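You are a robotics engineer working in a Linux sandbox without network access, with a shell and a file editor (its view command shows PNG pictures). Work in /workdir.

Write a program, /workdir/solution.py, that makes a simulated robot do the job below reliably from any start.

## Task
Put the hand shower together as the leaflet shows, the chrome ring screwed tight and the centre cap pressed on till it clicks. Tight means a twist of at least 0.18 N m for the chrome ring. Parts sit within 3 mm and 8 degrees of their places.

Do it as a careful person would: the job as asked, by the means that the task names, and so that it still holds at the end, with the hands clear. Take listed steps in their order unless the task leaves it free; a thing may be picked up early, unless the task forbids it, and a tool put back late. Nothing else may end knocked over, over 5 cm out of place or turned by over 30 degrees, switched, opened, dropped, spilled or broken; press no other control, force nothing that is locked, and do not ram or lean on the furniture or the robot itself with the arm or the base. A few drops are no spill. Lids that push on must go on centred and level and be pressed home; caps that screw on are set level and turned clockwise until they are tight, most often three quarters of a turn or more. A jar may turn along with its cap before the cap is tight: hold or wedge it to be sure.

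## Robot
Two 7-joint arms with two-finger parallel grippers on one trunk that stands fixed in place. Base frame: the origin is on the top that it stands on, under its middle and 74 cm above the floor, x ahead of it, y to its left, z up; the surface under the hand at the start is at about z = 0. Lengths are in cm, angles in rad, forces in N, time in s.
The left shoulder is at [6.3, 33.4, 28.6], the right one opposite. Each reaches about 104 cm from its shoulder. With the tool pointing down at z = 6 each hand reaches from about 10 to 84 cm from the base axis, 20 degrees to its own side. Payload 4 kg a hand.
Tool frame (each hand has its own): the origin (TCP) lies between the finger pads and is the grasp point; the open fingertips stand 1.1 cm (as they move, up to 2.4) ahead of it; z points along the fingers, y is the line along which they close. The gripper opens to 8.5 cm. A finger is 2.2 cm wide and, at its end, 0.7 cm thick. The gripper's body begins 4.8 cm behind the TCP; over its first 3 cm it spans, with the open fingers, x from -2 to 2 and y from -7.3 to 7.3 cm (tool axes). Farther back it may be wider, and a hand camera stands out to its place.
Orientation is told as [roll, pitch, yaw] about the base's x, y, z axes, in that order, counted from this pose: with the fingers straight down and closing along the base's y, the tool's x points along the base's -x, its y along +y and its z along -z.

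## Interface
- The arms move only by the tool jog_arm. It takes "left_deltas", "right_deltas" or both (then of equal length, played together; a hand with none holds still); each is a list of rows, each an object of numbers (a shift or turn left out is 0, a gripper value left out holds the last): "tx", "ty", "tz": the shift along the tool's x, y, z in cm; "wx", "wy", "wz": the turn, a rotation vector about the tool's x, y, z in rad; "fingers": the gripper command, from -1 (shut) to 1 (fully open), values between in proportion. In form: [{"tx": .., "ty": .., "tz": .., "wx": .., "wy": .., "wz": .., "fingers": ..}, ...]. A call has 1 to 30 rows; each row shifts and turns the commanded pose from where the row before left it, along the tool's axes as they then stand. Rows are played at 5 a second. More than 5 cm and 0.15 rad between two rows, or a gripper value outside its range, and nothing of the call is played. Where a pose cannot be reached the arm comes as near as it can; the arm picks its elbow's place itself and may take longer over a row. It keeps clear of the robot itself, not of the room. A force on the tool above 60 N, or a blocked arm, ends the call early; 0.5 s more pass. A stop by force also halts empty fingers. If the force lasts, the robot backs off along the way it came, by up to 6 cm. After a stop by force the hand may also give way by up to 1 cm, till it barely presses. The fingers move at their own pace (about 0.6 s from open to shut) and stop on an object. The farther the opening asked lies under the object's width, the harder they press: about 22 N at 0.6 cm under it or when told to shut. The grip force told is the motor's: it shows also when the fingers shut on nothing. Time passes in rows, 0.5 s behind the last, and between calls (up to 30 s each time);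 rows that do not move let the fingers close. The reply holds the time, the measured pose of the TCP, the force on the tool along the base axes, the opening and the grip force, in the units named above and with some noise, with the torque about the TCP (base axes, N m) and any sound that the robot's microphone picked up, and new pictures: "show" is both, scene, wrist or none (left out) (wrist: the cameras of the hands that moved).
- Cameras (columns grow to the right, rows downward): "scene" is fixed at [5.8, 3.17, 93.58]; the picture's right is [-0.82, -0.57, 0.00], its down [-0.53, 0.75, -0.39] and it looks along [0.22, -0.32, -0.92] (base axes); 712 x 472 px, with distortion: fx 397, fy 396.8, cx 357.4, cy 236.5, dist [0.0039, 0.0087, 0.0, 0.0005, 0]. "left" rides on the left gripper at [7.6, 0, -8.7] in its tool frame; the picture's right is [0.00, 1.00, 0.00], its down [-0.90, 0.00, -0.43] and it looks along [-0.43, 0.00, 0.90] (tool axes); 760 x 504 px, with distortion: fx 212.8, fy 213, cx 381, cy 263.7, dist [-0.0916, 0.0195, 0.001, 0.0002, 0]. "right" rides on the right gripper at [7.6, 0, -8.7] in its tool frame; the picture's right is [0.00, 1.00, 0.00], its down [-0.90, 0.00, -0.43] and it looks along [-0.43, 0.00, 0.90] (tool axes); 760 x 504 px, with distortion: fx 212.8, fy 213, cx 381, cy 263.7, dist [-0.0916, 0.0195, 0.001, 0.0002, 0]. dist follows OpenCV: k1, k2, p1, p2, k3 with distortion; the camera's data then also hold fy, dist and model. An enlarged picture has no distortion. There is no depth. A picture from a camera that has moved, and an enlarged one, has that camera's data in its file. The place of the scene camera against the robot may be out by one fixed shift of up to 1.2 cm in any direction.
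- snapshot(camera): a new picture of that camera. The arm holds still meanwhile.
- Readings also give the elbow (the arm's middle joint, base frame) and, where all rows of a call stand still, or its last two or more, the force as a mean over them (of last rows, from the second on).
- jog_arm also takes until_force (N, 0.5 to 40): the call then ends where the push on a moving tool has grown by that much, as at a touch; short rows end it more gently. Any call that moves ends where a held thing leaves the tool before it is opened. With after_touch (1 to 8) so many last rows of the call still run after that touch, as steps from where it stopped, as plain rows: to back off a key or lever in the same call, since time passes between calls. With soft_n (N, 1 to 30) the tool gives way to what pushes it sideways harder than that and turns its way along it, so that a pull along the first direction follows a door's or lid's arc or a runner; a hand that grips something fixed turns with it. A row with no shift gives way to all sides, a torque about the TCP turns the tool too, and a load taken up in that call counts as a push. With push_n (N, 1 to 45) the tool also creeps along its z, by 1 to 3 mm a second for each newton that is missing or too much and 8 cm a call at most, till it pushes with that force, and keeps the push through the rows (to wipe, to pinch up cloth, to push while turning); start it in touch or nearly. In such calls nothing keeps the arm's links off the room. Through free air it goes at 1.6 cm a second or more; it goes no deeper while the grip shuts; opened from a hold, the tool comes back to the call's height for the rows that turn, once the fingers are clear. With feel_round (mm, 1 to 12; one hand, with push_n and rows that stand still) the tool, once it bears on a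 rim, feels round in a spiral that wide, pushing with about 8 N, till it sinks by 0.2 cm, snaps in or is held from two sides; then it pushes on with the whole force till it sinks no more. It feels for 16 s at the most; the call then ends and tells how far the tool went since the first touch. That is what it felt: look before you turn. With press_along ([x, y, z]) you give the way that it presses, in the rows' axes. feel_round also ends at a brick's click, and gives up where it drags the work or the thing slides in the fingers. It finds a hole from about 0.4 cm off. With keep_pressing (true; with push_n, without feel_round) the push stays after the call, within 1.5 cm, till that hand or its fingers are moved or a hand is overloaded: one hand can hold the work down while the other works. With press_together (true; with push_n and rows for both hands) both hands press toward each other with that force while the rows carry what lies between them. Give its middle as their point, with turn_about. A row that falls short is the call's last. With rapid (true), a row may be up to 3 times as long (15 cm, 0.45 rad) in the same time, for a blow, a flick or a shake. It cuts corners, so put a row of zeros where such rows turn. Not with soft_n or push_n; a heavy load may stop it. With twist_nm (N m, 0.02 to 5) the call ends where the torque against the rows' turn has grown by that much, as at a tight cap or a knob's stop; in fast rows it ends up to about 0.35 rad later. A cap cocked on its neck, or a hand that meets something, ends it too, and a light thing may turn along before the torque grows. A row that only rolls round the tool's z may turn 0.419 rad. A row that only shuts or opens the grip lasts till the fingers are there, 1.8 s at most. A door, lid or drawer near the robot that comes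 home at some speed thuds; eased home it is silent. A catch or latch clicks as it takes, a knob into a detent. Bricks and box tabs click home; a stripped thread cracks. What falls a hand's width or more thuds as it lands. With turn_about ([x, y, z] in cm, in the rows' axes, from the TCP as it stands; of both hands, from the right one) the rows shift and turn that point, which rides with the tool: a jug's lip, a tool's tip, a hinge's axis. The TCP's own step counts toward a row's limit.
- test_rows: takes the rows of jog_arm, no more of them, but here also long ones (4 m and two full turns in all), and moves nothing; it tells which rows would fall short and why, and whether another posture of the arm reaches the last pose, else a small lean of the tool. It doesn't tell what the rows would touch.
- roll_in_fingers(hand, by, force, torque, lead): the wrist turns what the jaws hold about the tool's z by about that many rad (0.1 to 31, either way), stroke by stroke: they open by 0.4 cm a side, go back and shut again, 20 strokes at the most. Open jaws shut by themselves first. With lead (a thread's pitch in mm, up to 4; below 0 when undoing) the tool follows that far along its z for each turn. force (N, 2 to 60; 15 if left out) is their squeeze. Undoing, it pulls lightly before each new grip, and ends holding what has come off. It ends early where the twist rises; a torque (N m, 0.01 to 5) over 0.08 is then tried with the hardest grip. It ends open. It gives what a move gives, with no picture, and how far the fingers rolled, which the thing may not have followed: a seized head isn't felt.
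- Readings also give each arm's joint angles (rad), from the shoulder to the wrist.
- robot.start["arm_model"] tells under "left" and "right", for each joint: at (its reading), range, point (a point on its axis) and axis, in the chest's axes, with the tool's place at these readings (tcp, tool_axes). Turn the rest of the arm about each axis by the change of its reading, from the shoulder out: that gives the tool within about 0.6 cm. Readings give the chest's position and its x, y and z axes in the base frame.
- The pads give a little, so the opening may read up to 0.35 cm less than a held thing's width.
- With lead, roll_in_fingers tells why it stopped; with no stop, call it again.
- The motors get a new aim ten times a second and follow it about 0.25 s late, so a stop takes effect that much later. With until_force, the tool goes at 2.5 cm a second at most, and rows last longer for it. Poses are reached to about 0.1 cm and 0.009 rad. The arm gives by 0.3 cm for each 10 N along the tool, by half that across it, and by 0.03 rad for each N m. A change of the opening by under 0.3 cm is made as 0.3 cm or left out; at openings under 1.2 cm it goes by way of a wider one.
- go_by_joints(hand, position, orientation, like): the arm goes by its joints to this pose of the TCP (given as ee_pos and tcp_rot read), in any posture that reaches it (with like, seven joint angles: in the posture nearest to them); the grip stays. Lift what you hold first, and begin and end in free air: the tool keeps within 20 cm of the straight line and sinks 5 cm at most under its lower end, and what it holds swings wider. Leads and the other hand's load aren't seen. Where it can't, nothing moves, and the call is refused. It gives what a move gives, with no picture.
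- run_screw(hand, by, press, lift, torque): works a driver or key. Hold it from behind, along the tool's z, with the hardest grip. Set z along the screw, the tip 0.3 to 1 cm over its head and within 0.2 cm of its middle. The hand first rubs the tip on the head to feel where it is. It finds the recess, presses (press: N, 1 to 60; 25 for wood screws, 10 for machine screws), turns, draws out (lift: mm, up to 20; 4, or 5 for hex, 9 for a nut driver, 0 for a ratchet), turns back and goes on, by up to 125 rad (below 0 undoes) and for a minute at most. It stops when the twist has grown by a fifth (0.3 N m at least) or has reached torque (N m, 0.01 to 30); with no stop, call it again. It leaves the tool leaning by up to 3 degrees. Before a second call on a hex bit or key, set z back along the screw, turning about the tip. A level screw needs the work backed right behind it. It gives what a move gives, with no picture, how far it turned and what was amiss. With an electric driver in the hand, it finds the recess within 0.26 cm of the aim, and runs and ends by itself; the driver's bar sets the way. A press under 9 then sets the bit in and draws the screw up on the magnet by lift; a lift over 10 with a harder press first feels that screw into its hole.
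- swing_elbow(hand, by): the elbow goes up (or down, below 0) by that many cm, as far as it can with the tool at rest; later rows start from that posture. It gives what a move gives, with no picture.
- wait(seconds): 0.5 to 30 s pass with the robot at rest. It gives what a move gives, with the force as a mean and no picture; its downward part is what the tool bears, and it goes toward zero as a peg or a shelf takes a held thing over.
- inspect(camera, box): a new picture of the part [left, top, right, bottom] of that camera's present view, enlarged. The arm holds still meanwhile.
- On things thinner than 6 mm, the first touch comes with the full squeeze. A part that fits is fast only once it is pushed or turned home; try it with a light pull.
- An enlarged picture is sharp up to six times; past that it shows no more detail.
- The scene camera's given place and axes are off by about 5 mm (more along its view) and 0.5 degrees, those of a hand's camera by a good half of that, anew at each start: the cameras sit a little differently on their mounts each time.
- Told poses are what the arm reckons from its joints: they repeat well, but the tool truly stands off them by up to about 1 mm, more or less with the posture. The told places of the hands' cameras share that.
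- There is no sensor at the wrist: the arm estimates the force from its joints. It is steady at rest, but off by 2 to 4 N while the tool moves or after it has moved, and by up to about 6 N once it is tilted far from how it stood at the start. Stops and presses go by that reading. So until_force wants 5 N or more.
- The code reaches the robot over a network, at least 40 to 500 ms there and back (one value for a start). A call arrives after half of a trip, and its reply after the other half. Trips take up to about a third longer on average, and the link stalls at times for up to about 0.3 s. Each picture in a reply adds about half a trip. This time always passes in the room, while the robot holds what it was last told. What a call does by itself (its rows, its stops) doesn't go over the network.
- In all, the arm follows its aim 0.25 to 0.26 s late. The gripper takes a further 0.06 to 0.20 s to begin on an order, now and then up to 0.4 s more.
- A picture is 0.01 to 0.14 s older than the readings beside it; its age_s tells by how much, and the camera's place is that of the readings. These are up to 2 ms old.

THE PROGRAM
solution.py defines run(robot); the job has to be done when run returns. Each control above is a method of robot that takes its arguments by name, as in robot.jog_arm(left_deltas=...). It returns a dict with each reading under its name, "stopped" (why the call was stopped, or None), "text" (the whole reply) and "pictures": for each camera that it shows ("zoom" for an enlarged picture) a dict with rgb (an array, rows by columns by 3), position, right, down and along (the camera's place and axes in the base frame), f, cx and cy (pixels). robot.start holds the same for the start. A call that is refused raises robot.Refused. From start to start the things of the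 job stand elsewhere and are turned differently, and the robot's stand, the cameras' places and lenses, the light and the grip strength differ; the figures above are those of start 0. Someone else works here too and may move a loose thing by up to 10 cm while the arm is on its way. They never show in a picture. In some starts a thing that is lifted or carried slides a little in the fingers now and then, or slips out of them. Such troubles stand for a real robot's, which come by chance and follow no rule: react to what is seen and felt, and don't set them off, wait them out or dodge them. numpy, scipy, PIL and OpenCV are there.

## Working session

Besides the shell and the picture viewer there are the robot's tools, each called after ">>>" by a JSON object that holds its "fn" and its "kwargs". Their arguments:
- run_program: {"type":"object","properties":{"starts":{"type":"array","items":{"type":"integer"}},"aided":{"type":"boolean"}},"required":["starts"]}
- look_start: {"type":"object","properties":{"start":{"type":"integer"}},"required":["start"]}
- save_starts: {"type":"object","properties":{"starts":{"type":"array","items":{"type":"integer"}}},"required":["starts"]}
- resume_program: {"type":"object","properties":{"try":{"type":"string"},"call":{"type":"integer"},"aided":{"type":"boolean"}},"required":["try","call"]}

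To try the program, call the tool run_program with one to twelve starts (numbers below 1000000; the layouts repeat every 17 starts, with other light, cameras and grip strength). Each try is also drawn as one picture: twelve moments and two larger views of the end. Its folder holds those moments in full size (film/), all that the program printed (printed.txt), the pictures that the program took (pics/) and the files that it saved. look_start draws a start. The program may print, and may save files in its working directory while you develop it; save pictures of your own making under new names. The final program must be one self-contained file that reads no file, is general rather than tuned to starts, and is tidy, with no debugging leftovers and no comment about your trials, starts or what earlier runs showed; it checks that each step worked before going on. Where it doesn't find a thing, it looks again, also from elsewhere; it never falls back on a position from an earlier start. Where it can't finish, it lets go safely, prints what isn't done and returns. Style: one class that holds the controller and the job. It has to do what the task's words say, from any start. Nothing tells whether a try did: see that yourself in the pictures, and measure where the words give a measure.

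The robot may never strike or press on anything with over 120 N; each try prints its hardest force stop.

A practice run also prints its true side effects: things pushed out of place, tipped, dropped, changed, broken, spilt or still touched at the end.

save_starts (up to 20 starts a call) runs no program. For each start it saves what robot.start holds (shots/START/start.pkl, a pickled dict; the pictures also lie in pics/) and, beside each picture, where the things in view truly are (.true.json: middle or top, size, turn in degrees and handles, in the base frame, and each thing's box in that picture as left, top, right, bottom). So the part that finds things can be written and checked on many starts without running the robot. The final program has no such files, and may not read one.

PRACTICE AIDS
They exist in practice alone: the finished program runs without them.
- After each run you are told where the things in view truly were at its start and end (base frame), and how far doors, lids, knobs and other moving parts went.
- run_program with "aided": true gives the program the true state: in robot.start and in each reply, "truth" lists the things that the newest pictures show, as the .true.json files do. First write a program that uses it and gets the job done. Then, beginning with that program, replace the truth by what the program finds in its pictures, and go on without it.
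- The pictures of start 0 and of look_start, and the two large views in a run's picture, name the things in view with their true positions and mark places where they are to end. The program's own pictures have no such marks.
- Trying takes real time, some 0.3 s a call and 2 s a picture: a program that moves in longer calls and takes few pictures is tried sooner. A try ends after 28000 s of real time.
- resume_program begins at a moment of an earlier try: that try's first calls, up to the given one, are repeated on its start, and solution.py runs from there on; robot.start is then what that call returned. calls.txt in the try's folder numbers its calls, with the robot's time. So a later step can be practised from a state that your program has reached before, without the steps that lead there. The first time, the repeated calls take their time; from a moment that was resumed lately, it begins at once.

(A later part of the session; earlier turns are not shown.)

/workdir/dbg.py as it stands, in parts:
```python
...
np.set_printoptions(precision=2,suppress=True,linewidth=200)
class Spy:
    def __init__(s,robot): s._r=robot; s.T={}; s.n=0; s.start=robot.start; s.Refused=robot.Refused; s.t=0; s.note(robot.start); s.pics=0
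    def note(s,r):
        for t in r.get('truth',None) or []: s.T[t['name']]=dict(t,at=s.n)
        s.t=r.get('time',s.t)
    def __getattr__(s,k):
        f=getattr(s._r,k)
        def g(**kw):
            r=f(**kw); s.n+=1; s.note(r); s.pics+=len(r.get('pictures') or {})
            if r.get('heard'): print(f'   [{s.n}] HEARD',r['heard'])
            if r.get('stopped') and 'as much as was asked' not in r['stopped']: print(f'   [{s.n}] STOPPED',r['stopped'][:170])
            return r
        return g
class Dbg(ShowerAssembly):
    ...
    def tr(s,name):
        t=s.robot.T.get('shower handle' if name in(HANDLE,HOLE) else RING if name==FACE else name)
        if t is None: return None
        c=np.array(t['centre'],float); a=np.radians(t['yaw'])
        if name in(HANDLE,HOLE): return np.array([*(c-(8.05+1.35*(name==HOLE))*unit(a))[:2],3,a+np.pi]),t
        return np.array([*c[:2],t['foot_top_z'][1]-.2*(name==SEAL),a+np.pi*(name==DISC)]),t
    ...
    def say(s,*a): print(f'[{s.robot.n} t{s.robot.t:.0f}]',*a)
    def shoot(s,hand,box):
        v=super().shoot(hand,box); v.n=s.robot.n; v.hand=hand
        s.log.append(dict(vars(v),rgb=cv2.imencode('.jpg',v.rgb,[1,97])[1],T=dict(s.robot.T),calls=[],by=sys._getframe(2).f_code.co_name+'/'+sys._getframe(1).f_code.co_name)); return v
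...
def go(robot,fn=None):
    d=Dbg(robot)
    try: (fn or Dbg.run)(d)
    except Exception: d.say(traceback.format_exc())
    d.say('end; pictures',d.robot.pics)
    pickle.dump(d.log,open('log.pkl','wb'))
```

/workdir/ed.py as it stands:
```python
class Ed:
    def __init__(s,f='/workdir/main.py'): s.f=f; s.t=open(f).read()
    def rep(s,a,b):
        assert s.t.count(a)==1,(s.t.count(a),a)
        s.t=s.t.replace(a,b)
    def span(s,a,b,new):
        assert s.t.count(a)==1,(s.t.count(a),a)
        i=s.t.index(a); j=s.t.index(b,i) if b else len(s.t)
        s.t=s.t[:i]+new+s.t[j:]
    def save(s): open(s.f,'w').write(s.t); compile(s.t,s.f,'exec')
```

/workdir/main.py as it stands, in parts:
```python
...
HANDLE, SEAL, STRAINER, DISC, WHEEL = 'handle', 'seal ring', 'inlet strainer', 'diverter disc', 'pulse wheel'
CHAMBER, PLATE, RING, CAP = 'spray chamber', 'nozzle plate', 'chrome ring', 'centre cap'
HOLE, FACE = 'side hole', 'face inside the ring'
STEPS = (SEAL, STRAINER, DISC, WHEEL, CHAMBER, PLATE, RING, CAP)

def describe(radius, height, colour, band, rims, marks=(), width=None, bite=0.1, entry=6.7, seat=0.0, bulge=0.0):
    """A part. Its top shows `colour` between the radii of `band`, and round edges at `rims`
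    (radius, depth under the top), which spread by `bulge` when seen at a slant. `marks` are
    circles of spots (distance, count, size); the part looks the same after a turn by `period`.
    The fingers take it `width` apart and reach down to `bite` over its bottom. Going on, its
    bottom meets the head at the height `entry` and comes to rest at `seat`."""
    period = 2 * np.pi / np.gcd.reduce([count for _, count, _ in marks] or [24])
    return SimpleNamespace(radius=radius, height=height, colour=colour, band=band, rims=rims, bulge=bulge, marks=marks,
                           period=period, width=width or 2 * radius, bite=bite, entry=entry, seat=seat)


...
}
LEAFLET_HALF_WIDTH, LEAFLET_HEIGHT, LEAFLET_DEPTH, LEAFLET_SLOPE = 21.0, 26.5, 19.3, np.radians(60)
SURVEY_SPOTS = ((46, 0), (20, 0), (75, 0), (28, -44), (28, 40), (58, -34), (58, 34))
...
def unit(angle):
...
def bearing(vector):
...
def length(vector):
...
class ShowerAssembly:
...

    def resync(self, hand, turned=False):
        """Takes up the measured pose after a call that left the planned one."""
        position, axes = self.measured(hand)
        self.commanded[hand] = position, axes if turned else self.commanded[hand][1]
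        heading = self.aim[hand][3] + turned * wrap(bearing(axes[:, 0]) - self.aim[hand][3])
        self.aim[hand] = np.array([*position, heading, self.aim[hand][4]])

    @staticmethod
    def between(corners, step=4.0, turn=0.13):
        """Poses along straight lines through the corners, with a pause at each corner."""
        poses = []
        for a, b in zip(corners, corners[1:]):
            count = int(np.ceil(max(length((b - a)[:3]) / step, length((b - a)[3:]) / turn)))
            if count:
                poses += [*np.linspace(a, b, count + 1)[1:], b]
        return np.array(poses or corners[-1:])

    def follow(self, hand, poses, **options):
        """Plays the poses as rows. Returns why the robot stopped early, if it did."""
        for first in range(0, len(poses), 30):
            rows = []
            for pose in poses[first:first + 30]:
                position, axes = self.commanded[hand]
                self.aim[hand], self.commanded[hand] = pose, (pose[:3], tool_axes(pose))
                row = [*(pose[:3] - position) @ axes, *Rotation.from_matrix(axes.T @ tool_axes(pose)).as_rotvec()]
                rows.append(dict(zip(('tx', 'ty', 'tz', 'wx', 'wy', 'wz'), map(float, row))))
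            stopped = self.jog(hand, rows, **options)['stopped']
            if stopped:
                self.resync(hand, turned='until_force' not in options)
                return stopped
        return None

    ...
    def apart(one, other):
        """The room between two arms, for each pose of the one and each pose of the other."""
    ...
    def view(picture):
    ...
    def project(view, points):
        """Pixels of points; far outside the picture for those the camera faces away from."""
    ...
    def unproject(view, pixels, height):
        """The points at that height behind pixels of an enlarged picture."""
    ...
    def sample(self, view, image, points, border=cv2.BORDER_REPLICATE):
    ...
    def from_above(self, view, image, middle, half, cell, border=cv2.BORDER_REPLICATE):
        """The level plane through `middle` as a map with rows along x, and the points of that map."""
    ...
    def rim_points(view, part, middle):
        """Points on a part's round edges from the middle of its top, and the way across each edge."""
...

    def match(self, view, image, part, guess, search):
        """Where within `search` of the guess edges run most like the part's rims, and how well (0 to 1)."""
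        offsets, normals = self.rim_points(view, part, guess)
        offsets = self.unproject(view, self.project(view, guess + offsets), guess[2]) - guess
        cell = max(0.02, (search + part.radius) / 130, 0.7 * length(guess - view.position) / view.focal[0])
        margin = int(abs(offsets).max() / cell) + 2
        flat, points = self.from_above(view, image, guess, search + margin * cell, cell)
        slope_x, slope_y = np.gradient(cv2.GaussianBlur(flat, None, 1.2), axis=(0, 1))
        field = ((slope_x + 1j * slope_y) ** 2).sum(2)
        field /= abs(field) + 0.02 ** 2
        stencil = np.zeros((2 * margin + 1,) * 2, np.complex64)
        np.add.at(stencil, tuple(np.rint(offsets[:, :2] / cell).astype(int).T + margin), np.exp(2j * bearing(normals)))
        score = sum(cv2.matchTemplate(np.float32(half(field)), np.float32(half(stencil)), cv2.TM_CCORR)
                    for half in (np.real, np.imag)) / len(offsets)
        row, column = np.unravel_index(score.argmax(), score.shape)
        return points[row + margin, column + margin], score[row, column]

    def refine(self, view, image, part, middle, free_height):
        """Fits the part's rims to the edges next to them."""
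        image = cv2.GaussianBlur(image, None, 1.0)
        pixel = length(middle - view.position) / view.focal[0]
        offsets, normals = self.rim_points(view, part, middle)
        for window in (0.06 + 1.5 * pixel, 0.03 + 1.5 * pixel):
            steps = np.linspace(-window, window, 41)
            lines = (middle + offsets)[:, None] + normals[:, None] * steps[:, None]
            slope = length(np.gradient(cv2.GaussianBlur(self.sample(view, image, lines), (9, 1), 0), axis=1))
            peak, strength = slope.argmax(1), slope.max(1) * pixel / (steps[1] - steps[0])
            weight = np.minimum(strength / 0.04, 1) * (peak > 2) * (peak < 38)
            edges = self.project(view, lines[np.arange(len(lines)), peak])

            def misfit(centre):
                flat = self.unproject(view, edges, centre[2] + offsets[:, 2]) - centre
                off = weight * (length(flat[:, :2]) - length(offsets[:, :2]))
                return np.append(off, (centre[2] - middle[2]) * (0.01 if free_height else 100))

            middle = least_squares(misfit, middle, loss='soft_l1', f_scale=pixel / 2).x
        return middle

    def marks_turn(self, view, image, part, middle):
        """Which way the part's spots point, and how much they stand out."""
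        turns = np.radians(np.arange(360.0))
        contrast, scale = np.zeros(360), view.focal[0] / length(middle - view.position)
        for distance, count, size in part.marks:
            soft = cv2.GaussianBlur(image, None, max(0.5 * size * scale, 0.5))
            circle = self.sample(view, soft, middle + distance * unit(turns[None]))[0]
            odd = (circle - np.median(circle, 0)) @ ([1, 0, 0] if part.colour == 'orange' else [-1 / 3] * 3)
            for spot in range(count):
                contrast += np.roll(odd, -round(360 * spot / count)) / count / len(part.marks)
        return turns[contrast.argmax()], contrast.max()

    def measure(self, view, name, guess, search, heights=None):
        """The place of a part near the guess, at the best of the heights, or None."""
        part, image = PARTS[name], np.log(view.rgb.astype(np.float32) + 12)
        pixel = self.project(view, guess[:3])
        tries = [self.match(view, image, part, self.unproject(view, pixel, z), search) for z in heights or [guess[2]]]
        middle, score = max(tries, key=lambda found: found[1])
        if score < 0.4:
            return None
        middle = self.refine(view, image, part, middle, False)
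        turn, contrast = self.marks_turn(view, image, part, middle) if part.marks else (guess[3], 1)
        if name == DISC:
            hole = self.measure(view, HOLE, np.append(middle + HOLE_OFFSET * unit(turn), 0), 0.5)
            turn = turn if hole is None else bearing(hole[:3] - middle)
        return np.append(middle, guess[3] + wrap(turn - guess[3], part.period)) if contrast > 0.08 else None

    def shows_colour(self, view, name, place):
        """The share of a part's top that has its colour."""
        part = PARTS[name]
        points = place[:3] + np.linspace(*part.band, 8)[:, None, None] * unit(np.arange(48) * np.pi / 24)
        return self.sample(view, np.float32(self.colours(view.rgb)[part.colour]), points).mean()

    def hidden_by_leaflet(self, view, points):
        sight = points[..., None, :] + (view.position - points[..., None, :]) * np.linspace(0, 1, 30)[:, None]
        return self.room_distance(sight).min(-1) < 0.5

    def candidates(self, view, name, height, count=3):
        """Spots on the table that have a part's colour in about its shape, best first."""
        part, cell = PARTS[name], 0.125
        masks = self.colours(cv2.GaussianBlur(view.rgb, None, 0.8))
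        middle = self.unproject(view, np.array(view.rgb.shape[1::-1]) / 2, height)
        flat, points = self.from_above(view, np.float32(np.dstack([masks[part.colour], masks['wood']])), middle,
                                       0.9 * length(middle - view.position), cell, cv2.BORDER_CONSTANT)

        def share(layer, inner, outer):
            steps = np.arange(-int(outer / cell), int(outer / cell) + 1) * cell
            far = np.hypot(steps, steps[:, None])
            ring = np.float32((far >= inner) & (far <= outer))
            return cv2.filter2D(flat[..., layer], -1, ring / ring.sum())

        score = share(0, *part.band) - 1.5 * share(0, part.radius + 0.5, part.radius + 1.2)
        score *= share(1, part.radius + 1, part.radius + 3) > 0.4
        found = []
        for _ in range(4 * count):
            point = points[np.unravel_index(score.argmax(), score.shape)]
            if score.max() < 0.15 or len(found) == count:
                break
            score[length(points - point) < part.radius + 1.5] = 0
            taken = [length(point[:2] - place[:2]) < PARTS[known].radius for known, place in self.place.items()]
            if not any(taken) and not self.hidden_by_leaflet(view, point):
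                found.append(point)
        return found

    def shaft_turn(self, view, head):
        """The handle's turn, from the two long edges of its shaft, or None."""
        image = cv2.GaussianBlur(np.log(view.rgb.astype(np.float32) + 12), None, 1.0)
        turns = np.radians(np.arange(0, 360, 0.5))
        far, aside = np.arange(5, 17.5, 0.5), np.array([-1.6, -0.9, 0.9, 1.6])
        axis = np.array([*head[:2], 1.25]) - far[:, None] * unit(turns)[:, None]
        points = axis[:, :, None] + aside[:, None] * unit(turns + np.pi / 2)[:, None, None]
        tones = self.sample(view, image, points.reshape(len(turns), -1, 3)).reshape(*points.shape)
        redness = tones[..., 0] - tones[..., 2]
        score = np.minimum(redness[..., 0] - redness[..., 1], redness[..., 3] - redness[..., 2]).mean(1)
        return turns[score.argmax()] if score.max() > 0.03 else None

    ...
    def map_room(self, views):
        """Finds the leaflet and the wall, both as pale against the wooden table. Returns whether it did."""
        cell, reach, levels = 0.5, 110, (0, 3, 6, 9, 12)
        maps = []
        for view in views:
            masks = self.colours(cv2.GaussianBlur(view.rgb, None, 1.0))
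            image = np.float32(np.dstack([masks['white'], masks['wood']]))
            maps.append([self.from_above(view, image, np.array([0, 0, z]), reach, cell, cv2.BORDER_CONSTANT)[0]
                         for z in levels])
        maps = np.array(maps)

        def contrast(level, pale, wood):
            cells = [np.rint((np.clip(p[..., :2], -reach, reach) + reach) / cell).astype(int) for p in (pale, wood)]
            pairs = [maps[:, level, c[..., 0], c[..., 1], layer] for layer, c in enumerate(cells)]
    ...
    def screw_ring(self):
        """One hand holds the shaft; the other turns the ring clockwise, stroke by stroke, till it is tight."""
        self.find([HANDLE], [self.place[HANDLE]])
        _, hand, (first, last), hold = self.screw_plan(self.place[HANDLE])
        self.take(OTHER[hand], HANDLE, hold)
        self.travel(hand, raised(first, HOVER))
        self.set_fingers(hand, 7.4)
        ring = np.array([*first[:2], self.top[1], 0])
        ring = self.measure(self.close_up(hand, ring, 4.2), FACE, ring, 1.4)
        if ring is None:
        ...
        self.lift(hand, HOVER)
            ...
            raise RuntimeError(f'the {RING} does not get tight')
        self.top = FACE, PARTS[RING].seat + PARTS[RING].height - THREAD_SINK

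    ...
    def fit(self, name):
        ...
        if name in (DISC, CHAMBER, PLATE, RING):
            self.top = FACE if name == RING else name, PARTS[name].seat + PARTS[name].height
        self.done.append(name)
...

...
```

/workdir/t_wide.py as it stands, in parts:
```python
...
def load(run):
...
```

>>> {"fn": "run_program", "kwargs": {"starts": [17,18,19,20,21,22,23,24,25,26,27,28], "aided": true}}

```text
start 17: the program ran to its end; ended at 23 s after 26 calls; force stops 0; side effects: none; picture: runs/025_start17/film.png
truly, at the start (base frame, cm): shower handle middle [20.5, -18.8, 3.4], turned 132.0 degrees; seal ring middle [36.0, 6.0, 1.3], turned -90.0 degrees; inlet strainer middle [44.1, -16.5, 0.8], turned -159.0 degrees; diverter disc middle [21.2, 8.5, 0.5], turned -74.0 degrees; pulse wheel middle [27.8, 5.0, 0.5], turned -76.0 degrees; spray chamber middle [37.0, -26.3, 0.7], turned -40.0 degrees; nozzle plate middle [36.3, -1.9, 1.4], turned -87.0 degrees; chrome ring middle [35.7, -36.3, 1.8], turned -53.0 degrees; centre cap middle [30.9, -53.4, 0.6], turned 124.0 degrees; leaflet middle [58.9, -31.5, 13.3], turned -88.0 degrees
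truly, at the end (base frame, cm): shower handle middle [20.5, -18.8, 3.4], turned 132.0 degrees; seal ring middle [36.0, 6.0, 1.3], turned -90.0 degrees; inlet strainer middle [44.1, -16.5, 0.8], turned -159.0 degrees; diverter disc middle [21.2, 8.5, 0.5], turned -74.0 degrees; pulse wheel middle [27.8, 5.0, 0.5], turned -76.0 degrees; spray chamber middle [37.0, -26.3, 0.7], turned -40.0 degrees; nozzle plate middle [36.3, -1.9, 1.4], turned -87.0 degrees; chrome ring middle [35.7, -36.3, 1.8], turned -53.0 degrees; centre cap middle [30.9, -53.4, 0.6], turned 124.0 degrees; leaflet middle [58.9, -31.5, 13.3], turned -88.0 degrees
[5 t6]  overlook (46, 0) left [50.26  0.06 29.33 -3.14  0.  ]
[14 t10]  overlook (20, 0) left [22.07  3.72 29.33 -2.09  0.  ]
[17 t12]  overlook (28, -44) right [ 31.64 -41.87  29.47  -2.62   0.  ]
[21 t16]  overlook (28, 40) left [30.07 43.72 29.33 -2.09  0.  ]
[23 t20]  overlook (58, -34) right [ 55.87 -30.36  29.47  -1.05   0.  ]
[25 t22]  overlook (58, 34) left [57.94 38.26 29.33 -1.57  0.  ]
not in view []
[26 t22] end; pictures 18

start 18: the program ran to its end; ended at 23 s after 26 calls; force stops 0; side effects: none; picture: runs/025_start18/film.png
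truly, at the start (base frame, cm): shower handle middle [44.1, -10.8, 3.4], turned -165.0 degrees; seal ring middle [46.0, 16.0, 1.3], turned -90.0 degrees; inlet strainer middle [55.3, 9.0, 0.8], turned -61.0 degrees; diverter disc middle [26.3, 23.2, 0.5], turned -17.0 degrees; pulse wheel middle [37.8, -1.3, 0.5], turned 162.0 degrees; spray chamber middle [27.7, -25.8, 0.7], turned 46.0 degrees; nozzle plate middle [45.5, 8.4, 1.4], turned -90.0 degrees; chrome ring middle [44.0, -34.0, 1.8], turned -101.0 degrees; centre cap middle [22.1, -7.9, 0.6], turned -167.0 degrees; leaflet middle [67.7, -13.7, 13.3], turned -90.0 degrees
truly, at the end (base frame, cm): shower handle middle [44.1, -10.8, 3.4], turned -165.0 degrees; seal ring middle [46.0, 16.0, 1.3], turned -90.0 degrees; inlet strainer middle [55.3, 9.0, 0.8], turned -61.0 degrees; diverter disc middle [26.3, 23.2, 0.5], turned -17.0 degrees; pulse wheel middle [37.8, -1.3, 0.5], turned 162.0 degrees; spray chamber middle [27.7, -25.8, 0.7], turned 46.0 degrees; nozzle plate middle [45.5, 8.4, 1.4], turned -90.0 degrees; chrome ring middle [44.0, -34.0, 1.8], turned -101.0 degrees; centre cap middle [22.1, -7.9, 0.6], turned -167.0 degrees; leaflet middle [67.7, -13.7, 13.3], turned -90.0 degrees
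[5 t5]  overlook (46, 0) left [50.22 -0.07 29.31 -3.14  0.  ]
[16 t10]  overlook (20, 0) left [22.17  3.62 29.31 -2.09  0.  ]
[19 t14]  overlook (28, -44) right [ 27.97 -48.23  29.45   1.57   0.  ]
[21 t17]  overlook (28, 40) left [30.17 43.62 29.31 -2.09  0.  ]
[23 t20]  overlook (58, -34) right [ 57.97 -38.23  29.45   1.57   0.  ]
[25 t22]  overlook (58, 34) left [58.07 38.22 29.31 -1.57  0.  ]
not in view []
[26 t22] end; pictures 18

start 19: the program ran to its end; ended at 30 s after 25 calls; force stops 0; side effects: none; picture: runs/025_start19/film.png
truly, at the start (base frame, cm): shower handle middle [56.1, 15.1, 3.4], turned 100.0 degrees; seal ring middle [76.0, -6.0, 1.3], turned 180.0 degrees; inlet strainer middle [76.1, -13.4, 0.8], turned -19.0 degrees; diverter disc middle [71.5, 15.2, 0.5], turned -107.0 degrees; pulse wheel middle [58.6, -8.4, 0.5], turned 63.0 degrees; spray chamber middle [39.3, 2.5, 0.7], turned 44.0 degrees; nozzle plate middle [68.0, -6.0, 1.4], turned 180.0 degrees; chrome ring middle [19.8, -1.1, 1.8], turned 28.0 degrees; centre cap middle [36.3, 13.5, 0.6], turned -78.0 degrees; leaflet middle [50.1, -27.0, 13.3], turned -170.0 degrees
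truly, at the end (base frame, cm): shower handle middle [56.1, 15.1, 3.4], turned 100.0 degrees; seal ring middle [76.0, -6.0, 1.3], turned 180.0 degrees; inlet strainer middle [76.1, -13.4, 0.8], turned -19.0 degrees; diverter disc middle [71.5, 15.2, 0.5], turned -107.0 degrees; pulse wheel middle [58.6, -8.4, 0.5], turned 63.0 degrees; spray chamber middle [39.3, 2.5, 0.7], turned 44.0 degrees; nozzle plate middle [68.0, -6.0, 1.4], turned 180.0 degrees; chrome ring middle [19.8, -1.1, 1.8], turned 28.0 degrees; centre cap middle [36.3, 13.5, 0.6], turned -78.0 degrees; leaflet middle [50.1, -27.0, 13.3], turned -170.0 degrees
[5 t7]  overlook (46, 0) left [50.24  0.07 29.34 -3.14  0.  ]
[12 t13]  parked left [35.68 37.46 34.   -1.35  0.  ]
[13 t16]  overlook (20, 0) right [23.62  2.16 29.49  3.67  0.  ]
[16 t20]  overlook (75, 0) left [68.57 10.98 26.78 -1.05  0.3 ]
[22 t26]  overlook (28, 40) left [30.06 43.71 29.34 -2.09  0.  ]
[24 t29]  overlook (58, 34) left [57.93 38.24 29.34 -1.57  0.  ]
not in view []
[25 t29] end; pictures 17

start 20: the program ran to its end; ended at 19 s after 24 calls; force stops 0; side effects: none; picture: runs/025_start20/film.png
truly, at the start (base frame, cm): shower handle middle [18.8, -14.8, 3.4], turned 86.0 degrees; seal ring middle [21.2, 15.6, 1.3], turned -45.0 degrees; inlet strainer middle [37.0, 7.3, 0.8], turned -176.0 degrees; diverter disc middle [9.5, 20.7, 0.5], turned -116.0 degrees; pulse wheel middle [34.2, 26.4, 0.5], turned -62.0 degrees; spray chamber middle [46.4, -17.3, 0.7], turned 147.0 degrees; nozzle plate middle [26.9, 9.9, 1.4], turned -45.0 degrees; chrome ring middle [60.0, -28.6, 1.8], turned 90.0 degrees; centre cap middle [39.9, -20.0, 0.6], turned 173.0 degrees; leaflet middle [59.4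, 10.5, 13.3], turned -46.0 degrees
truly, at the end (base frame, cm): shower handle middle [18.8, -14.8, 3.4], turned 86.0 degrees; seal ring middle [21.2, 15.6, 1.3], turned -45.0 degrees; inlet strainer middle [37.0, 7.3, 0.8], turned -176.0 degrees; diverter disc middle [9.5, 20.7, 0.5], turned -116.0 degrees; pulse wheel middle [34.2, 26.4, 0.5], turned -62.0 degrees; spray chamber middle [46.4, -17.3, 0.7], turned 147.0 degrees; nozzle plate middle [26.9, 9.9, 1.4], turned -45.0 degrees; chrome ring middle [60.0, -28.6, 1.8], turned 90.0 degrees; centre cap middle [39.9, -20.0, 0.6], turned 173.0 degrees
[5 t5]  overlook (46, 0) left [50.15  0.04 29.35 -3.14  0.  ]
[13 t9]  overlook (20, 0) left [22.04  3.62 29.35 -2.09  0.  ]
[19 t13]  overlook (28, -44) right [ 28.05 -48.16  29.46   1.57   0.  ]
[21 t16]  overlook (28, 40) left [30.04 43.62 29.35 -2.09  0.  ]
[23 t19]  overlook (58, -34) right [ 58.05 -38.16  29.46   1.57   0.  ]
not in view []
[24 t19] end; pictures 17

start 21: the program ran to its end; ended at 29 s after 26 calls; force stops 0; side effects: none; picture: runs/025_start21/film.png
truly, at the start (base frame, cm): shower handle middle [19.7, -12.6, 3.4], turned 85.0 degrees; seal ring middle [36.0, 6.0, 1.3], turned -90.0 degrees; inlet strainer middle [25.9, -22.3, 0.8], turned 88.0 degrees; diverter disc middle [23.6, 17.0, 0.5], turned -7.0 degrees; pulse wheel middle [35.4, 14.4, 0.5], turned 147.0 degrees; spray chamber middle [17.8, -52.5, 0.7], turned 71.0 degrees; nozzle plate middle [36.0, -2.0, 1.4], turned -90.0 degrees; chrome ring middle [31.5, -54.7, 1.8], turned -126.0 degrees; centre cap middle [29.1, -36.8, 0.6], turned 161.0 degrees; leaflet middle [56.1, -25.6, 13.3], turned -97.0 degrees
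truly, at the end (base frame, cm): shower handle middle [19.7, -12.6, 3.4], turned 85.0 degrees; seal ring middle [36.0, 6.0, 1.3], turned -90.0 degrees; inlet strainer middle [25.9, -22.3, 0.8], turned 88.0 degrees; diverter disc middle [23.6, 17.0, 0.5], turned -7.0 degrees; pulse wheel middle [35.4, 14.4, 0.5], turned 147.0 degrees; spray chamber middle [17.8, -52.5, 0.7], turned 71.0 degrees; nozzle plate middle [36.0, -2.0, 1.4], turned -90.0 degrees; chrome ring middle [31.5, -54.7, 1.8], turned -126.0 degrees; centre cap middle [29.1, -36.8, 0.6], turned 161.0 degrees; leaflet middle [56.1, -25.6, 13.3], turned -97.0 degrees
[5 t6]  overlook (46, 0) left [50.29 -0.05 29.33 -3.14  0.  ]
[11 t11]  overlook (20, 0) left [22.19  3.69 29.33 -2.09  0.  ]
[16 t15]  overlook (28, -44) right [ 31.68 -41.85  29.5   -2.62   0.  ]
[21 t20]  overlook (28, 40) left [30.19 43.69 29.33 -2.09  0.  ]
[23 t26]  overlook (58, -34) right [ 53.74 -34.02  29.5   -0.     0.  ]
[25 t29]  overlook (58, 34) left [58.05 38.29 29.33 -1.57  0.  ]
not in view []
[26 t29] end; pictures 18

start 22: the program ran to its end; ended at 27 s after 24 calls; force stops 0; side effects: none; picture: runs/025_start22/film.png
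truly, at the start (base frame, cm): shower handle middle [45.1, -11.6, 3.4], turned -6.0 degrees; seal ring middle [14.0, 6.0, 1.3], turned 0.0 degrees; inlet strainer middle [49.5, 10.1, 0.8], turned 117.0 degrees; diverter disc middle [28.4, -2.7, 0.5], turned 125.0 degrees; pulse wheel middle [40.5, 12.1, 0.5], turned 152.0 degrees; spray chamber middle [58.6, -1.7, 0.7], turned -94.0 degrees; nozzle plate middle [22.3, 6.6, 1.4], turned 2.0 degrees; chrome ring middle [60.8, 12.4, 1.8], turned -104.0 degrees; centre cap middle [61.8, -13.4, 0.6], turned 56.0 degrees; leaflet middle [45.9, 28.9, 13.3], turned 4.0 degrees
truly, at the end (base frame, cm): shower handle middle [45.1, -11.6, 3.4], turned -6.0 degrees; seal ring middle [14.0, 6.0, 1.3], turned 0.0 degrees; inlet strainer middle [49.5, 10.1, 0.8], turned 117.0 degrees; diverter disc middle [28.4, -2.7, 0.5], turned 125.0 degrees; pulse wheel middle [40.5, 12.1, 0.5], turned 152.0 degrees; spray chamber middle [58.6, -1.7, 0.7], turned -94.0 degrees; nozzle plate middle [22.3, 6.6, 1.4], turned 2.0 degrees; chrome ring middle [60.8, 12.4, 1.8], turned -104.0 degrees; centre cap middle [61.8, -13.4, 0.6], turned 56.0 degrees; leaflet middle [45.9, 28.9, 13.3], turned 4.0 degrees
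[5 t6]  overlook (46, 0) left [50.17  0.1  29.3  -3.14  0.  ]
[15 t12]  overlook (20, 0) left [22.    3.66 29.3  -2.09  0.  ]
[19 t19]  overlook (75, 0) right [62.3  -0.05 26.94 -0.    0.3 ]
[21 t24]  overlook (28, -44) right [ 24.41 -46.12  29.49   0.52   0.  ]
[23 t27]  overlook (58, -34) right [ 58.05 -38.17  29.49   1.57   0.  ]
not in view []
[24 t27] end; pictures 17

start 23: the program ran to its end; ended at 31 s after 27 calls; force stops 0; side effects: none; picture: runs/025_start23/film.png
truly, at the start (base frame, cm): shower handle middle [57.6, -1.2, 3.4], turned -168.0 degrees; seal ring middle [19.4, 10.3, 1.3], turned -2.0 degrees; inlet strainer middle [54.2, -19.2, 0.8], turned 145.0 degrees; diverter disc middle [27.8, -7.9, 0.5], turned 174.0 degrees; pulse wheel middle [43.0, -3.2, 0.5], turned 84.0 degrees; spray chamber middle [68.0, 11.4, 0.7], turned -106.0 degrees; nozzle plate middle [27.0, 11.0, 1.4], turned 0.0 degrees; chrome ring middle [83.4, 2.2, 1.8], turned -40.0 degrees; centre cap middle [38.9, -0.2, 0.6], turned 13.0 degrees; leaflet middle [54.8, 28.7, 13.3], turned -3.0 degrees
truly, at the end (base frame, cm): shower handle middle [57.6, -1.2, 3.4], turned -168.0 degrees; seal ring middle [19.4, 10.3, 1.3], turned -2.0 degrees; inlet strainer middle [54.2, -19.2, 0.8], turned 145.0 degrees; diverter disc middle [27.8, -7.9, 0.5], turned 174.0 degrees; pulse wheel middle [43.0, -3.2, 0.5], turned 84.0 degrees; spray chamber middle [68.0, 11.4, 0.7], turned -106.0 degrees; nozzle plate middle [27.0, 11.0, 1.4], turned 0.0 degrees; chrome ring middle [83.4, 2.2, 1.8], turned -40.0 degrees; centre cap middle [38.9, -0.2, 0.6], turned 13.0 degrees; leaflet middle [54.8, 28.7, 13.3], turned -3.0 degrees
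[5 t6]  overlook (46, 0) left [50.25  0.05 29.34 -3.14  0.  ]
[12 t11]  overlook (20, 0) left [22.08  3.71 29.34 -2.09  0.  ]
[15 t16]  overlook (75, 0) right [ 68.67 -11.07  26.94   1.05   0.3 ]
[21 t21]  overlook (28, -44) right [ 28.05 -48.22  29.5    1.57   0.  ]
[23 t24]  overlook (58, -34) right [ 58.05 -38.22  29.5    1.57   0.  ]
[25 t27]  parked left [35.85 29.98 34.   -1.6  -0.  ]
[26 t31]  overlook (58, 34) right [51.67 22.93 26.94  1.05  0.3 ]
not in view []
[27 t31] end; pictures 18

start 24: the program ran to its end; ended at 28 s after 26 calls; force stops 0; side effects: none; picture: runs/025_start24/film.png
truly, at the start (base frame, cm): shower handle middle [67.2, 2.1, 3.4], turned 31.0 degrees; seal ring middle [29.5, 10.4, 1.3], turned 1.0 degrees; inlet strainer middle [18.8, 15.0, 0.8], turned 133.0 degrees; diverter disc middle [50.3, -4.6, 0.5], turned 96.0 degrees; pulse wheel middle [50.5, 5.2, 0.5], turned -111.0 degrees; spray chamber middle [89.3, 3.1, 0.7], turned -155.0 degrees; nozzle plate middle [37.0, 12.2, 1.4], turned 0.0 degrees; chrome ring middle [47.9, 14.7, 1.8], turned 18.0 degrees; centre cap middle [84.3, -13.6, 0.6], turned 126.0 degrees; leaflet middle [59.9, 30.5, 13.3], turned 1.0 degrees
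truly, at the end (base frame, cm): shower handle middle [67.2, 2.1, 3.4], turned 31.0 degrees; seal ring middle [29.5, 10.4, 1.3], turned 1.0 degrees; inlet strainer middle [18.8, 15.0, 0.8], turned 133.0 degrees; diverter disc middle [50.3, -4.6, 0.5], turned 96.0 degrees; pulse wheel middle [50.5, 5.2, 0.5], turned -111.0 degrees; spray chamber middle [89.3, 3.1, 0.7], turned -155.0 degrees; nozzle plate middle [37.0, 12.2, 1.4], turned 0.0 degrees; chrome ring middle [47.9, 14.7, 1.8], turned 18.0 degrees; centre cap middle [84.3, -13.6, 0.6], turned 126.0 degrees; leaflet middle [59.9, 30.5, 13.3], turned 1.0 degrees
[5 t5]  overlook (46, 0) right [50.18  0.03 29.46  3.14  0.  ]
[14 t8]  overlook (20, 0) left [22.07  3.7  29.33 -2.09  0.  ]
[17 t14]  overlook (75, 0) right [62.3  -0.03 26.91 -0.    0.3 ]
[21 t18]  overlook (28, -44) right [ 24.4  -46.12  29.46   0.52   0.  ]
[23 t21]  overlook (58, -34) right [ 58.03 -38.18  29.46   1.57   0.  ]
[25 t28]  overlook (58, 34) left [58.06 29.76 29.33  1.57  0.  ]
not in view []
[26 t28] end; pictures 18

start 25: the program ran to its end; ended at 19 s after 24 calls; force stops 0; side effects: none; picture: runs/025_start25/film.png
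truly, at the start (base frame, cm): shower handle middle [16.5, -17.7, 3.4], turned -126.0 degrees; seal ring middle [17.7, 19.1, 1.3], turned -45.0 degrees; inlet strainer middle [28.7, -17.0, 0.8], turned 32.0 degrees; diverter disc middle [27.8, 27.8, 0.5], turned 41.0 degrees; pulse wheel middle [38.4, -0.2, 0.5], turned 129.0 degrees; spray chamber middle [46.4, -21.8, 0.7], turned -72.0 degrees; nozzle plate middle [22.7, 12.8, 1.4], turned -46.0 degrees; chrome ring middle [39.2, -12.1, 1.8], turned 127.0 degrees; centre cap middle [28.7, -31.1, 0.6], turned 149.0 degrees; leaflet middle [56.1, 8.1, 13.3], turned -45.0 degrees
truly, at the end (base frame, cm): shower handle middle [16.5, -17.7, 3.4], turned -126.0 degrees; seal ring middle [17.7, 19.1, 1.3], turned -45.0 degrees; inlet strainer middle [28.7, -17.0, 0.8], turned 32.0 degrees; diverter disc middle [27.8, 27.8, 0.5], turned 41.0 degrees; pulse wheel middle [38.4, -0.2, 0.5], turned 129.0 degrees; spray chamber middle [46.4, -21.8, 0.7], turned -72.0 degrees; nozzle plate middle [22.7, 12.8, 1.4], turned -46.0 degrees; chrome ring middle [39.2, -12.1, 1.8], turned 127.0 degrees; centre cap middle [28.7, -31.1, 0.6], turned 149.0 degrees
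[5 t5]  overlook (46, 0) left [50.29 -0.   29.33 -3.14  0.  ]
[12 t9]  overlook (20, 0) left [22.15  3.72 29.33 -2.09  0.  ]
[18 t12]  overlook (28, -44) right [ 31.69 -41.87  29.5   -2.62   0.  ]
[21 t16]  overlook (28, 40) left [30.15 43.72 29.33 -2.09  0.  ]
[23 t18]  overlook (58, -34) right [ 61.69 -31.87  29.5   -2.62   0.  ]
not in view []
[24 t18] end; pictures 17

start 26: the program ran to its end; ended at 21 s after 24 calls; force stops 0; side effects: none; picture: runs/025_start26/film.png
truly, at the start (base frame, cm): shower handle middle [24.7, -8.4, 3.4], turned -34.0 degrees; seal ring middle [14.1, 22.6, 1.3], turned -45.0 degrees; inlet strainer middle [36.1, -16.9, 0.8], turned 101.0 degrees; diverter disc middle [30.9, 11.7, 0.5], turned 79.0 degrees; pulse wheel middle [11.9, 13.3, 0.5], turned 86.0 degrees; spray chamber middle [44.5, -4.1, 0.7], turned -74.0 degrees; nozzle plate middle [20.1, 17.2, 1.4], turned -36.0 degrees; chrome ring middle [35.5, 1.0, 1.8], turned -46.0 degrees; centre cap middle [43.6, -21.8, 0.6], turned 145.0 degrees; leaflet middle [49.7, 20.1, 13.3], turned -50.0 degrees
truly, at the end (base frame, cm): shower handle middle [24.7, -8.4, 3.4], turned -34.0 degrees; seal ring middle [14.1, 22.6, 1.3], turned -45.0 degrees; inlet strainer middle [36.1, -16.9, 0.8], turned 101.0 degrees; diverter disc middle [30.9, 11.7, 0.5], turned 79.0 degrees; pulse wheel middle [11.9, 13.3, 0.5], turned 86.0 degrees; spray chamber middle [44.5, -4.1, 0.7], turned -74.0 degrees; nozzle plate middle [20.1, 17.2, 1.4], turned -36.0 degrees; chrome ring middle [35.5, 1.0, 1.8], turned -46.0 degrees; centre cap middle [43.6, -21.8, 0.6], turned 145.0 degrees; leaflet middle [49.7, 20.1, 13.3], turned -50.0 degrees
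[5 t5]  overlook (46, 0) left [50.15  0.04 29.33 -3.14  0.  ]
[12 t10]  overlook (20, 0) left [22.04  3.61 29.33 -2.09  0.  ]
[19 t14]  overlook (28, -44) right [ 28.01 -48.16  29.45   1.57   0.  ]
[21 t18]  overlook (28, 40) left [30.04 43.61 29.33 -2.09  0.  ]
[23 t21]  overlook (58, -34) right [ 58.01 -38.16  29.45   1.57   0.  ]
not in view []
[24 t21] end; pictures 17

start 27: the program ran to its end; ended at 28 s after 24 calls; force stops 0; side effects: none; picture: runs/025_start27/film.png
truly, at the start (base frame, cm): shower handle middle [27.8, -27.2, 3.4], turned 158.0 degrees; seal ring middle [17.7, 19.0, 1.3], turned -47.0 degrees; inlet strainer middle [8.4, 3.0, 0.8], turned 144.0 degrees; diverter disc middle [19.6, 2.7, 0.5], turned 115.0 degrees; pulse wheel middle [44.1, -2.0, 0.5], turned -90.0 degrees; spray chamber middle [31.8, -6.7, 0.7], turned 10.0 degrees; nozzle plate middle [23.3, 13.4, 1.4], turned -45.0 degrees; chrome ring middle [55.8, -16.7, 1.8], turned 27.0 degrees; centre cap middle [50.7, -31.1, 0.6], turned 29.0 degrees; leaflet middle [56.0, 15.5, 13.3], turned -47.0 degrees
truly, at the end (base frame, cm): shower handle middle [27.8, -27.2, 3.4], turned 158.0 degrees; seal ring middle [17.7, 19.0, 1.3], turned -47.0 degrees; inlet strainer middle [8.4, 3.0, 0.8], turned 144.0 degrees; diverter disc middle [19.6, 2.7, 0.5], turned 115.0 degrees; pulse wheel middle [44.1, -2.0, 0.5], turned -90.0 degrees; spray chamber middle [31.8, -6.7, 0.7], turned 10.0 degrees; nozzle plate middle [23.3, 13.4, 1.4], turned -45.0 degrees; chrome ring middle [55.8, -16.7, 1.8], turned 27.0 degrees; centre cap middle [50.7, -31.1, 0.6], turned 29.0 degrees
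[5 t7]  overlook (46, 0) left [50.22 -0.07 29.32 -3.14  0.  ]
[13 t14]  overlook (20, 0) left [22.17  3.62 29.32 -2.09  0.  ]
[19 t20]  overlook (28, -44) right [ 31.68 -41.94  29.45  -2.62   0.  ]
[21 t24]  overlook (28, 40) left [28.07 44.22 29.32 -1.57  0.  ]
[23 t27]  overlook (58, -34) right [ 61.68 -31.94  29.45  -2.62   0.  ]
not in view []
[24 t27] end; pictures 17

start 28: the program ran to its end; ended at 21 s after 26 calls; force stops 0; side effects: none; picture: runs/025_start28/film.png
truly, at the start (base frame, cm): shower handle middle [31.2, -25.2, 3.4], turned 6.0 degrees; seal ring middle [36.7, 10.5, 1.3], turned -92.0 degrees; inlet strainer middle [18.4, -5.3, 0.8], turned 170.0 degrees; diverter disc middle [19.7, 13.9, 0.5], turned 23.0 degrees; pulse wheel middle [12.1, -7.0, 0.5], turned -104.0 degrees; spray chamber middle [14.9, -15.1, 0.7], turned -154.0 degrees; nozzle plate middle [36.0, 3.0, 1.4], turned -90.0 degrees; chrome ring middle [30.3, -49.7, 1.8], turned -150.0 degrees; centre cap middle [23.5, -32.9, 0.6], turned -22.0 degrees; leaflet middle [56.1, -15.8, 13.3], turned -88.0 degrees
truly, at the end (base frame, cm): shower handle middle [31.2, -25.2, 3.4], turned 6.0 degrees; seal ring middle [36.7, 10.5, 1.3], turned -92.0 degrees; inlet strainer middle [18.4, -5.3, 0.8], turned 170.0 degrees; diverter disc middle [19.7, 13.9, 0.5], turned 23.0 degrees; pulse wheel middle [12.1, -7.0, 0.5], turned -104.0 degrees; spray chamber middle [14.9, -15.1, 0.7], turned -154.0 degrees; nozzle plate middle [36.0, 3.0, 1.4], turned -90.0 degrees; chrome ring middle [30.3, -49.7, 1.8], turned -150.0 degrees; centre cap middle [23.5, -32.9, 0.6], turned -22.0 degrees; leaflet middle [56.1, -15.8, 13.3], turned -88.0 degrees
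[5 t5]  overlook (46, 0) left [50.16  0.05 29.33 -3.14  0.  ]
[9 t8]  overlook (20, 0) left [22.04  3.63 29.33 -2.09  0.  ]
[17 t10]  overlook (28, -44) right [ 31.61 -41.88  29.48  -2.62   0.  ]
[21 t14]  overlook (28, 40) left [30.04 43.63 29.33 -2.09  0.  ]
[23 t19]  overlook (58, -34) right [ 53.82 -34.03  29.48  -0.     0.  ]
[25 t21]  overlook (58, 34) left [57.95 38.16 29.33 -1.57  0.  ]
not in view []
[26 t21] end; pictures 18
```

```bash
cd /workdir && python - <<'E'
from ed import Ed
e=Ed()
e.span('''    def match(self''','''    def refine(self''','''    def likeness(self, view, image, part, middle, search, cell):
        """For the points around `middle`: how much the edges there run like the part's rims (up to 1)."""
        offsets, normals = self.rim_points(view, part, middle)
        offsets = self.unproject(view, self.project(view, middle + offsets), middle[2]) - middle
        ways = np.exp(2j * bearing(normals))
        if part is PARTS[WHEEL] and cell > 0.1:  # from afar its vanes show better than its hub
            offsets, ways = np.concatenate([offsets, 0.95 * normals, 1.25 * normals]), np.concatenate([ways, -ways, -ways])
        margin = int(abs(offsets).max() / cell) + 2
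        flat, points = self.from_above(view, image, middle, search + margin * cell, cell)
        slope_x, slope_y = np.gradient(cv2.GaussianBlur(flat, None, 1.0), axis=(0, 1))
        field = ((slope_x + 1j * slope_y) ** 2).sum(2)
        field /= abs(field) + (0.016 + 0.2 * cell) ** 2
        stencil = np.zeros((2 * margin + 1,) * 2, np.complex64)
        np.add.at(stencil, tuple(np.rint(offsets[:, :2] / cell).astype(int).T + margin), ways)
        score = sum(cv2.matchTemplate(np.float32(half(field)), np.float32(half(stencil)), cv2.TM_CCORR)
                    for half in (np.real, np.imag))
        return score / len(offsets), points[margin:-margin, margin:-margin]

    def match(self, view, image, part, guess, search):
        """Where within `search` of the guess the part fits best, and how well."""
        cell = max(0.02, (search + part.radius) / 130, 0.7 * length(guess - view.position) / view.focal[0])
        score, points = self.likeness(view, image, part, guess, search, min(cell, 0.1))
        return points[np.unravel_index(score.argmax(), score.shape)], score.max()

''')
e.span('''    def candidates(self''','''    def shaft_turn''','''    def candidates(self, view, name, height, count=3):
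        """Spots on the table that look like a part in shape and colour, best first."""
        part, cell = PARTS[name], 0.125
        middle = self.unproject(view, np.array(view.rgb.shape[1::-1]) / 2, height)
        search = 0.9 * length(middle - view.position)
        score, points = self.likeness(view, self.tones(view), part, middle, search, cell)
        if part.colour:
            mask = self.sample(view, np.float32(self.colours(view)[part.colour]), points, cv2.BORDER_CONSTANT)
            size = int(1.6 * part.radius / cell) | 1
            score += 0.4 * np.minimum(2 * cv2.blur(mask, (size, size)), 1) - 0.4
        found = []
        for _ in range(5 * count):
            point = points[np.unravel_index(score.argmax(), score.shape)]
            if score.max() < 0.2 or len(found) == count:
                break
            score[length(points - point) < 2] = 0
            taken = [length(point[:2] - place[:2]) < PARTS[known].radius for known, place in self.place.items()]
            if not any(taken) and not self.hidden_by_leaflet(view, point):
                found.append(point)
        return found

''')
e.span('''    @staticmethod
    def colours(rgb)''','''    def shoot''','''    @staticmethod
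    def tones(view):
        return np.log(view.rgb.astype(np.float32) + 12)

    @staticmethod
    def colours(view):
        """Masks of the colours that tell the parts, the leaflet and the table apart."""
        rgb = cv2.GaussianBlur(view.rgb.astype(np.float32), None, 1.0) + 4
        light, red, yellow = np.log(rgb.mean(-1)), np.log(rgb[..., 0] / rgb[..., 1]), np.log(rgb[..., 1] / rgb[..., 2])
        return {'wood': (red > 0.1) & (yellow > 0.05) & (red + yellow > 0.28) & (light > 3.2),
                'white': (abs(red) + abs(yellow) < 0.24) & (light > 4.75),
                'dark': (red + yellow < 0.28) & (light < 4.9) | (light < 3.2),
                'blue': (red < -0.08) & (yellow < -0.08),
                'green': (red < -0.1) & (yellow > 0.08),
                'red': (red - yellow > 0.35) & (light > 3.2)}

''')
e.rep("part, image = PARTS[name], np.log(view.rgb.astype(np.float32) + 12)","part, image = PARTS[name], self.tones(view)")
e.rep("cv2.GaussianBlur(np.log(view.rgb.astype(np.float32) + 12), None, 1.0)","cv2.GaussianBlur(self.tones(view), None, 1.0)")
e.rep("self.colours(cv2.GaussianBlur(view.rgb, None, 1.0))","self.colours(view)")
e.span('''        part = PARTS[name]
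        points = place[:3] + np.linspace(*part.band''','''    def hidden_by''','''        part = PARTS[name]
        points = place[:3] + part.radius * np.linspace(0.3, 0.9, 8)[:, None, None] * unit(np.arange(48) * np.pi / 24)
        return self.sample(view, np.float32(self.colours(view)[part.colour]), points).mean() if part.colour else 1

''')
e.rep("[1, 0, 0] if part.colour == 'orange' else","[1, 0, 0] if part is PARTS[WHEEL] else")
e.span('''def describe(''','''LEAFLET_HALF_WIDTH, LEAFLET_HEIGHT, LEAFLET_DEPTH, LEAFLET_SLOPE =''','''def describe(radius, height, colour, rims, marks=(), width=None, bite=0.1, entry=6.7, seat=0.0, bulge=0.0):
    """A part. Its top shows `colour`, and round edges at `rims` (radius, depth under the top), which
    spread by `bulge` when seen at a slant. `marks` are circles of spots (distance, count, size).
    The fingers take it `width` apart and reach down to `bite` over its bottom. Going on, its
    bottom meets the head at the height `entry`, and it is let go of at `seat`."""
    period = 2 * np.pi / np.gcd.reduce([count for _, count, _ in marks] or [24])
    return SimpleNamespace(radius=radius, height=height, colour=colour, rims=rims, bulge=bulge, marks=marks,
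                           period=period, width=width or 2 * radius, bite=bite, entry=entry, seat=seat)


POST_TOP, HOLE_OFFSET, RACK_TOP, SEAL_TOP, THREAD_SINK = 6.7, 1.35, 1.1, 2.4, 0.45
NOZZLES = ((1.15, 10, 0.1), (1.75, 16, 0.1))
RING_RIMS = [(2.15, 0), (2.06, 0.09), (2.86, 0)]
PARTS = {
    HANDLE: describe(2.5, 3.0, 'white', [(2.5, 0)], width=2.4, bite=0.4),
    SEAL: describe(2.88, 0.2, None, [(2.89, 0), (2.54, 0)], width=0.52, bite=0.0, entry=3.0, seat=3.1, bulge=0.12),
    STRAINER: describe(0.5, 1.65, 'red', [(0.363, 0), (0.5, 0.1)], bite=0.85, entry=3.0, seat=2.32),
    DISC: describe(2.385, 1.0, 'blue', [(2.385, 0), (0.33, 0)], ((HOLE_OFFSET, 1, 0.7),), seat=3.0),
    WHEEL: describe(1.5, 0.9, None, [(0.62, 0), (0.385, 0)], ((1.2, 8, 0.08),), width=2.85, seat=4.0),
    CHAMBER: describe(2.385, 1.3, 'green', [(2.385, 0), (0.4, 0)], NOZZLES, seat=4.0),
    PLATE: describe(2.39, 0.45, 'white', [(2.39, 0), (0.4, 0)], NOZZLES, width=4.7, bite=0.03, seat=5.3),
    RING: describe(2.88, 3.7, None, RING_RIMS, bite=1.5, entry=5.8, seat=2.85),
    CAP: describe(0.79, 1.2, 'dark', [(0.68, 0), (0.79, 0.11), (0.79, 1.2)], bite=0.4, seat=6.0),
    HOLE: describe(0.55, 0.0, None, [(0.55, 0)]),
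}
''')
e.rep("HOLE, FACE = 'side hole', 'face inside the ring'","HOLE = 'side hole'")
e.t=e.t.replace("FACE if name == RING else name","name").replace("self.top = FACE,","self.top = RING,").replace("4.2), FACE,","4.2), RING,")
e.save()
d=Ed('/workdir/dbg.py')
d.rep(" else RING if name==FACE else name"," else name")
d.rep("class Spy:","OUT=None\ndef print(*a):\n    global OUT\n    OUT=OUT or open('dbg.txt','w'); OUT.write(' '.join(map(str,a))+'\\n'); OUT.flush()\nmain.print=lambda *a:(print('PRINT',*a),__import__('builtins').print(*a))\nclass Spy:")
d.rep("    except Exception: d.say(traceback.format_exc())","    except Exception as e: d.say(traceback.format_exc()); main.print('CRASH',repr(e))")
d.rep("    d=Dbg(robot)\n","    global OUT\n    OUT=None; d=Dbg(robot)\n")
d.save()
E
cat > t_cand.py <<'E'
import glob,os,sys
from t_wide import *
A=ShowerAssembly(NS(start=pickle.load(open('shots/5/start.pkl','rb'))))
def tr(T,name):
    t=T.get('shower handle' if name==HANDLE else name)
    if t is None: return None
    c=np.array(t['centre'],float); a=np.radians(t['yaw'])
    if name==HANDLE: return np.array([*(c-8.05*unit(a))[:2],3,a+np.pi])
    return np.array([*c[:2],PARTS[name].height+1.1*(name in(SEAL,PLATE)),a+np.pi*(name==DISC)])
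ORDER=[DISC, CHAMBER, PLATE, HANDLE, RING, SEAL, WHEEL, STRAINER, CAP]
if __name__=='__main__':
  stat={n:[] for n in ORDER}; false={n:0 for n in ORDER}; nw=0
  for run in sorted(glob.glob('runs/025_*')):
    L=load(os.path.basename(run)); T=L[-1].T
    for v in L:
        if v.by!='wide': continue
        A.leaflet,A.wall=v.room; A.place={}; nw+=1
        for n in ORDER:
            p=tr(T,n); px=A.project(v,p[:3]); inview=30<px[0]<730 and 30<px[1]<475 and not A.hidden_by_leaflet(v,p[:3])
            c=A.candidates(v,n,p[2]); r=[i for i,q in enumerate(c) if length((q-p[:3])[:2])<1.2]
            if inview:
                stat[n].append(r[0] if r else 9)
                if not r: print(run,v.n,n,px.round(),'%.0f cm'%length(p[:3]-v.position))
            else: false[n]+=len(c)
            A.place[n]=p
  for n in ORDER: print(n,np.bincount(stat[n],minlength=10)[[0,1,2,9]],'false',false[n],'of',nw)
E
python t_cand.py
```

```text
runs/025_start17 15 inlet strainer [108. 304.] 47 cm
runs/025_start17 24 centre cap [710. 293.] 49 cm
runs/025_start18 6 chrome ring [ 43. 307.] 48 cm
runs/025_start18 17 handle [108. 405.] 49 cm
runs/025_start22 16 spray chamber [130. 470.] 55 cm
runs/025_start22 16 centre cap [ 34. 408.] 58 cm
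runs/025_start25 19 handle [661. 425.] 49 cm
runs/025_start25 19 inlet strainer [573. 447.] 46 cm
runs/025_start27 6 centre cap [118. 370.] 49 cm
runs/025_start27 24 pulse wheel [694. 362.] 51 cm
runs/025_start28 10 handle [180.  35.] 42 cm
runs/025_start28 18 inlet strainer [705. 422.] 55 cm
diverter disc [20  0  0  0] false 57 of 66
spray chamber [28  0  0  1] false 22 of 66
nozzle plate [17  0  0  0] false 70 of 66
handle [20  0  0  3] false 72 of 66
chrome ring [20  0  0  1] false 131 of 66
seal ring [20  0  0  0] false 122 of 66
pulse wheel [21  0  0  1] false 127 of 66
inlet strainer [19  0  0  3] false 56 of 66
centre cap [22  0  0  3] false 108 of 66
```

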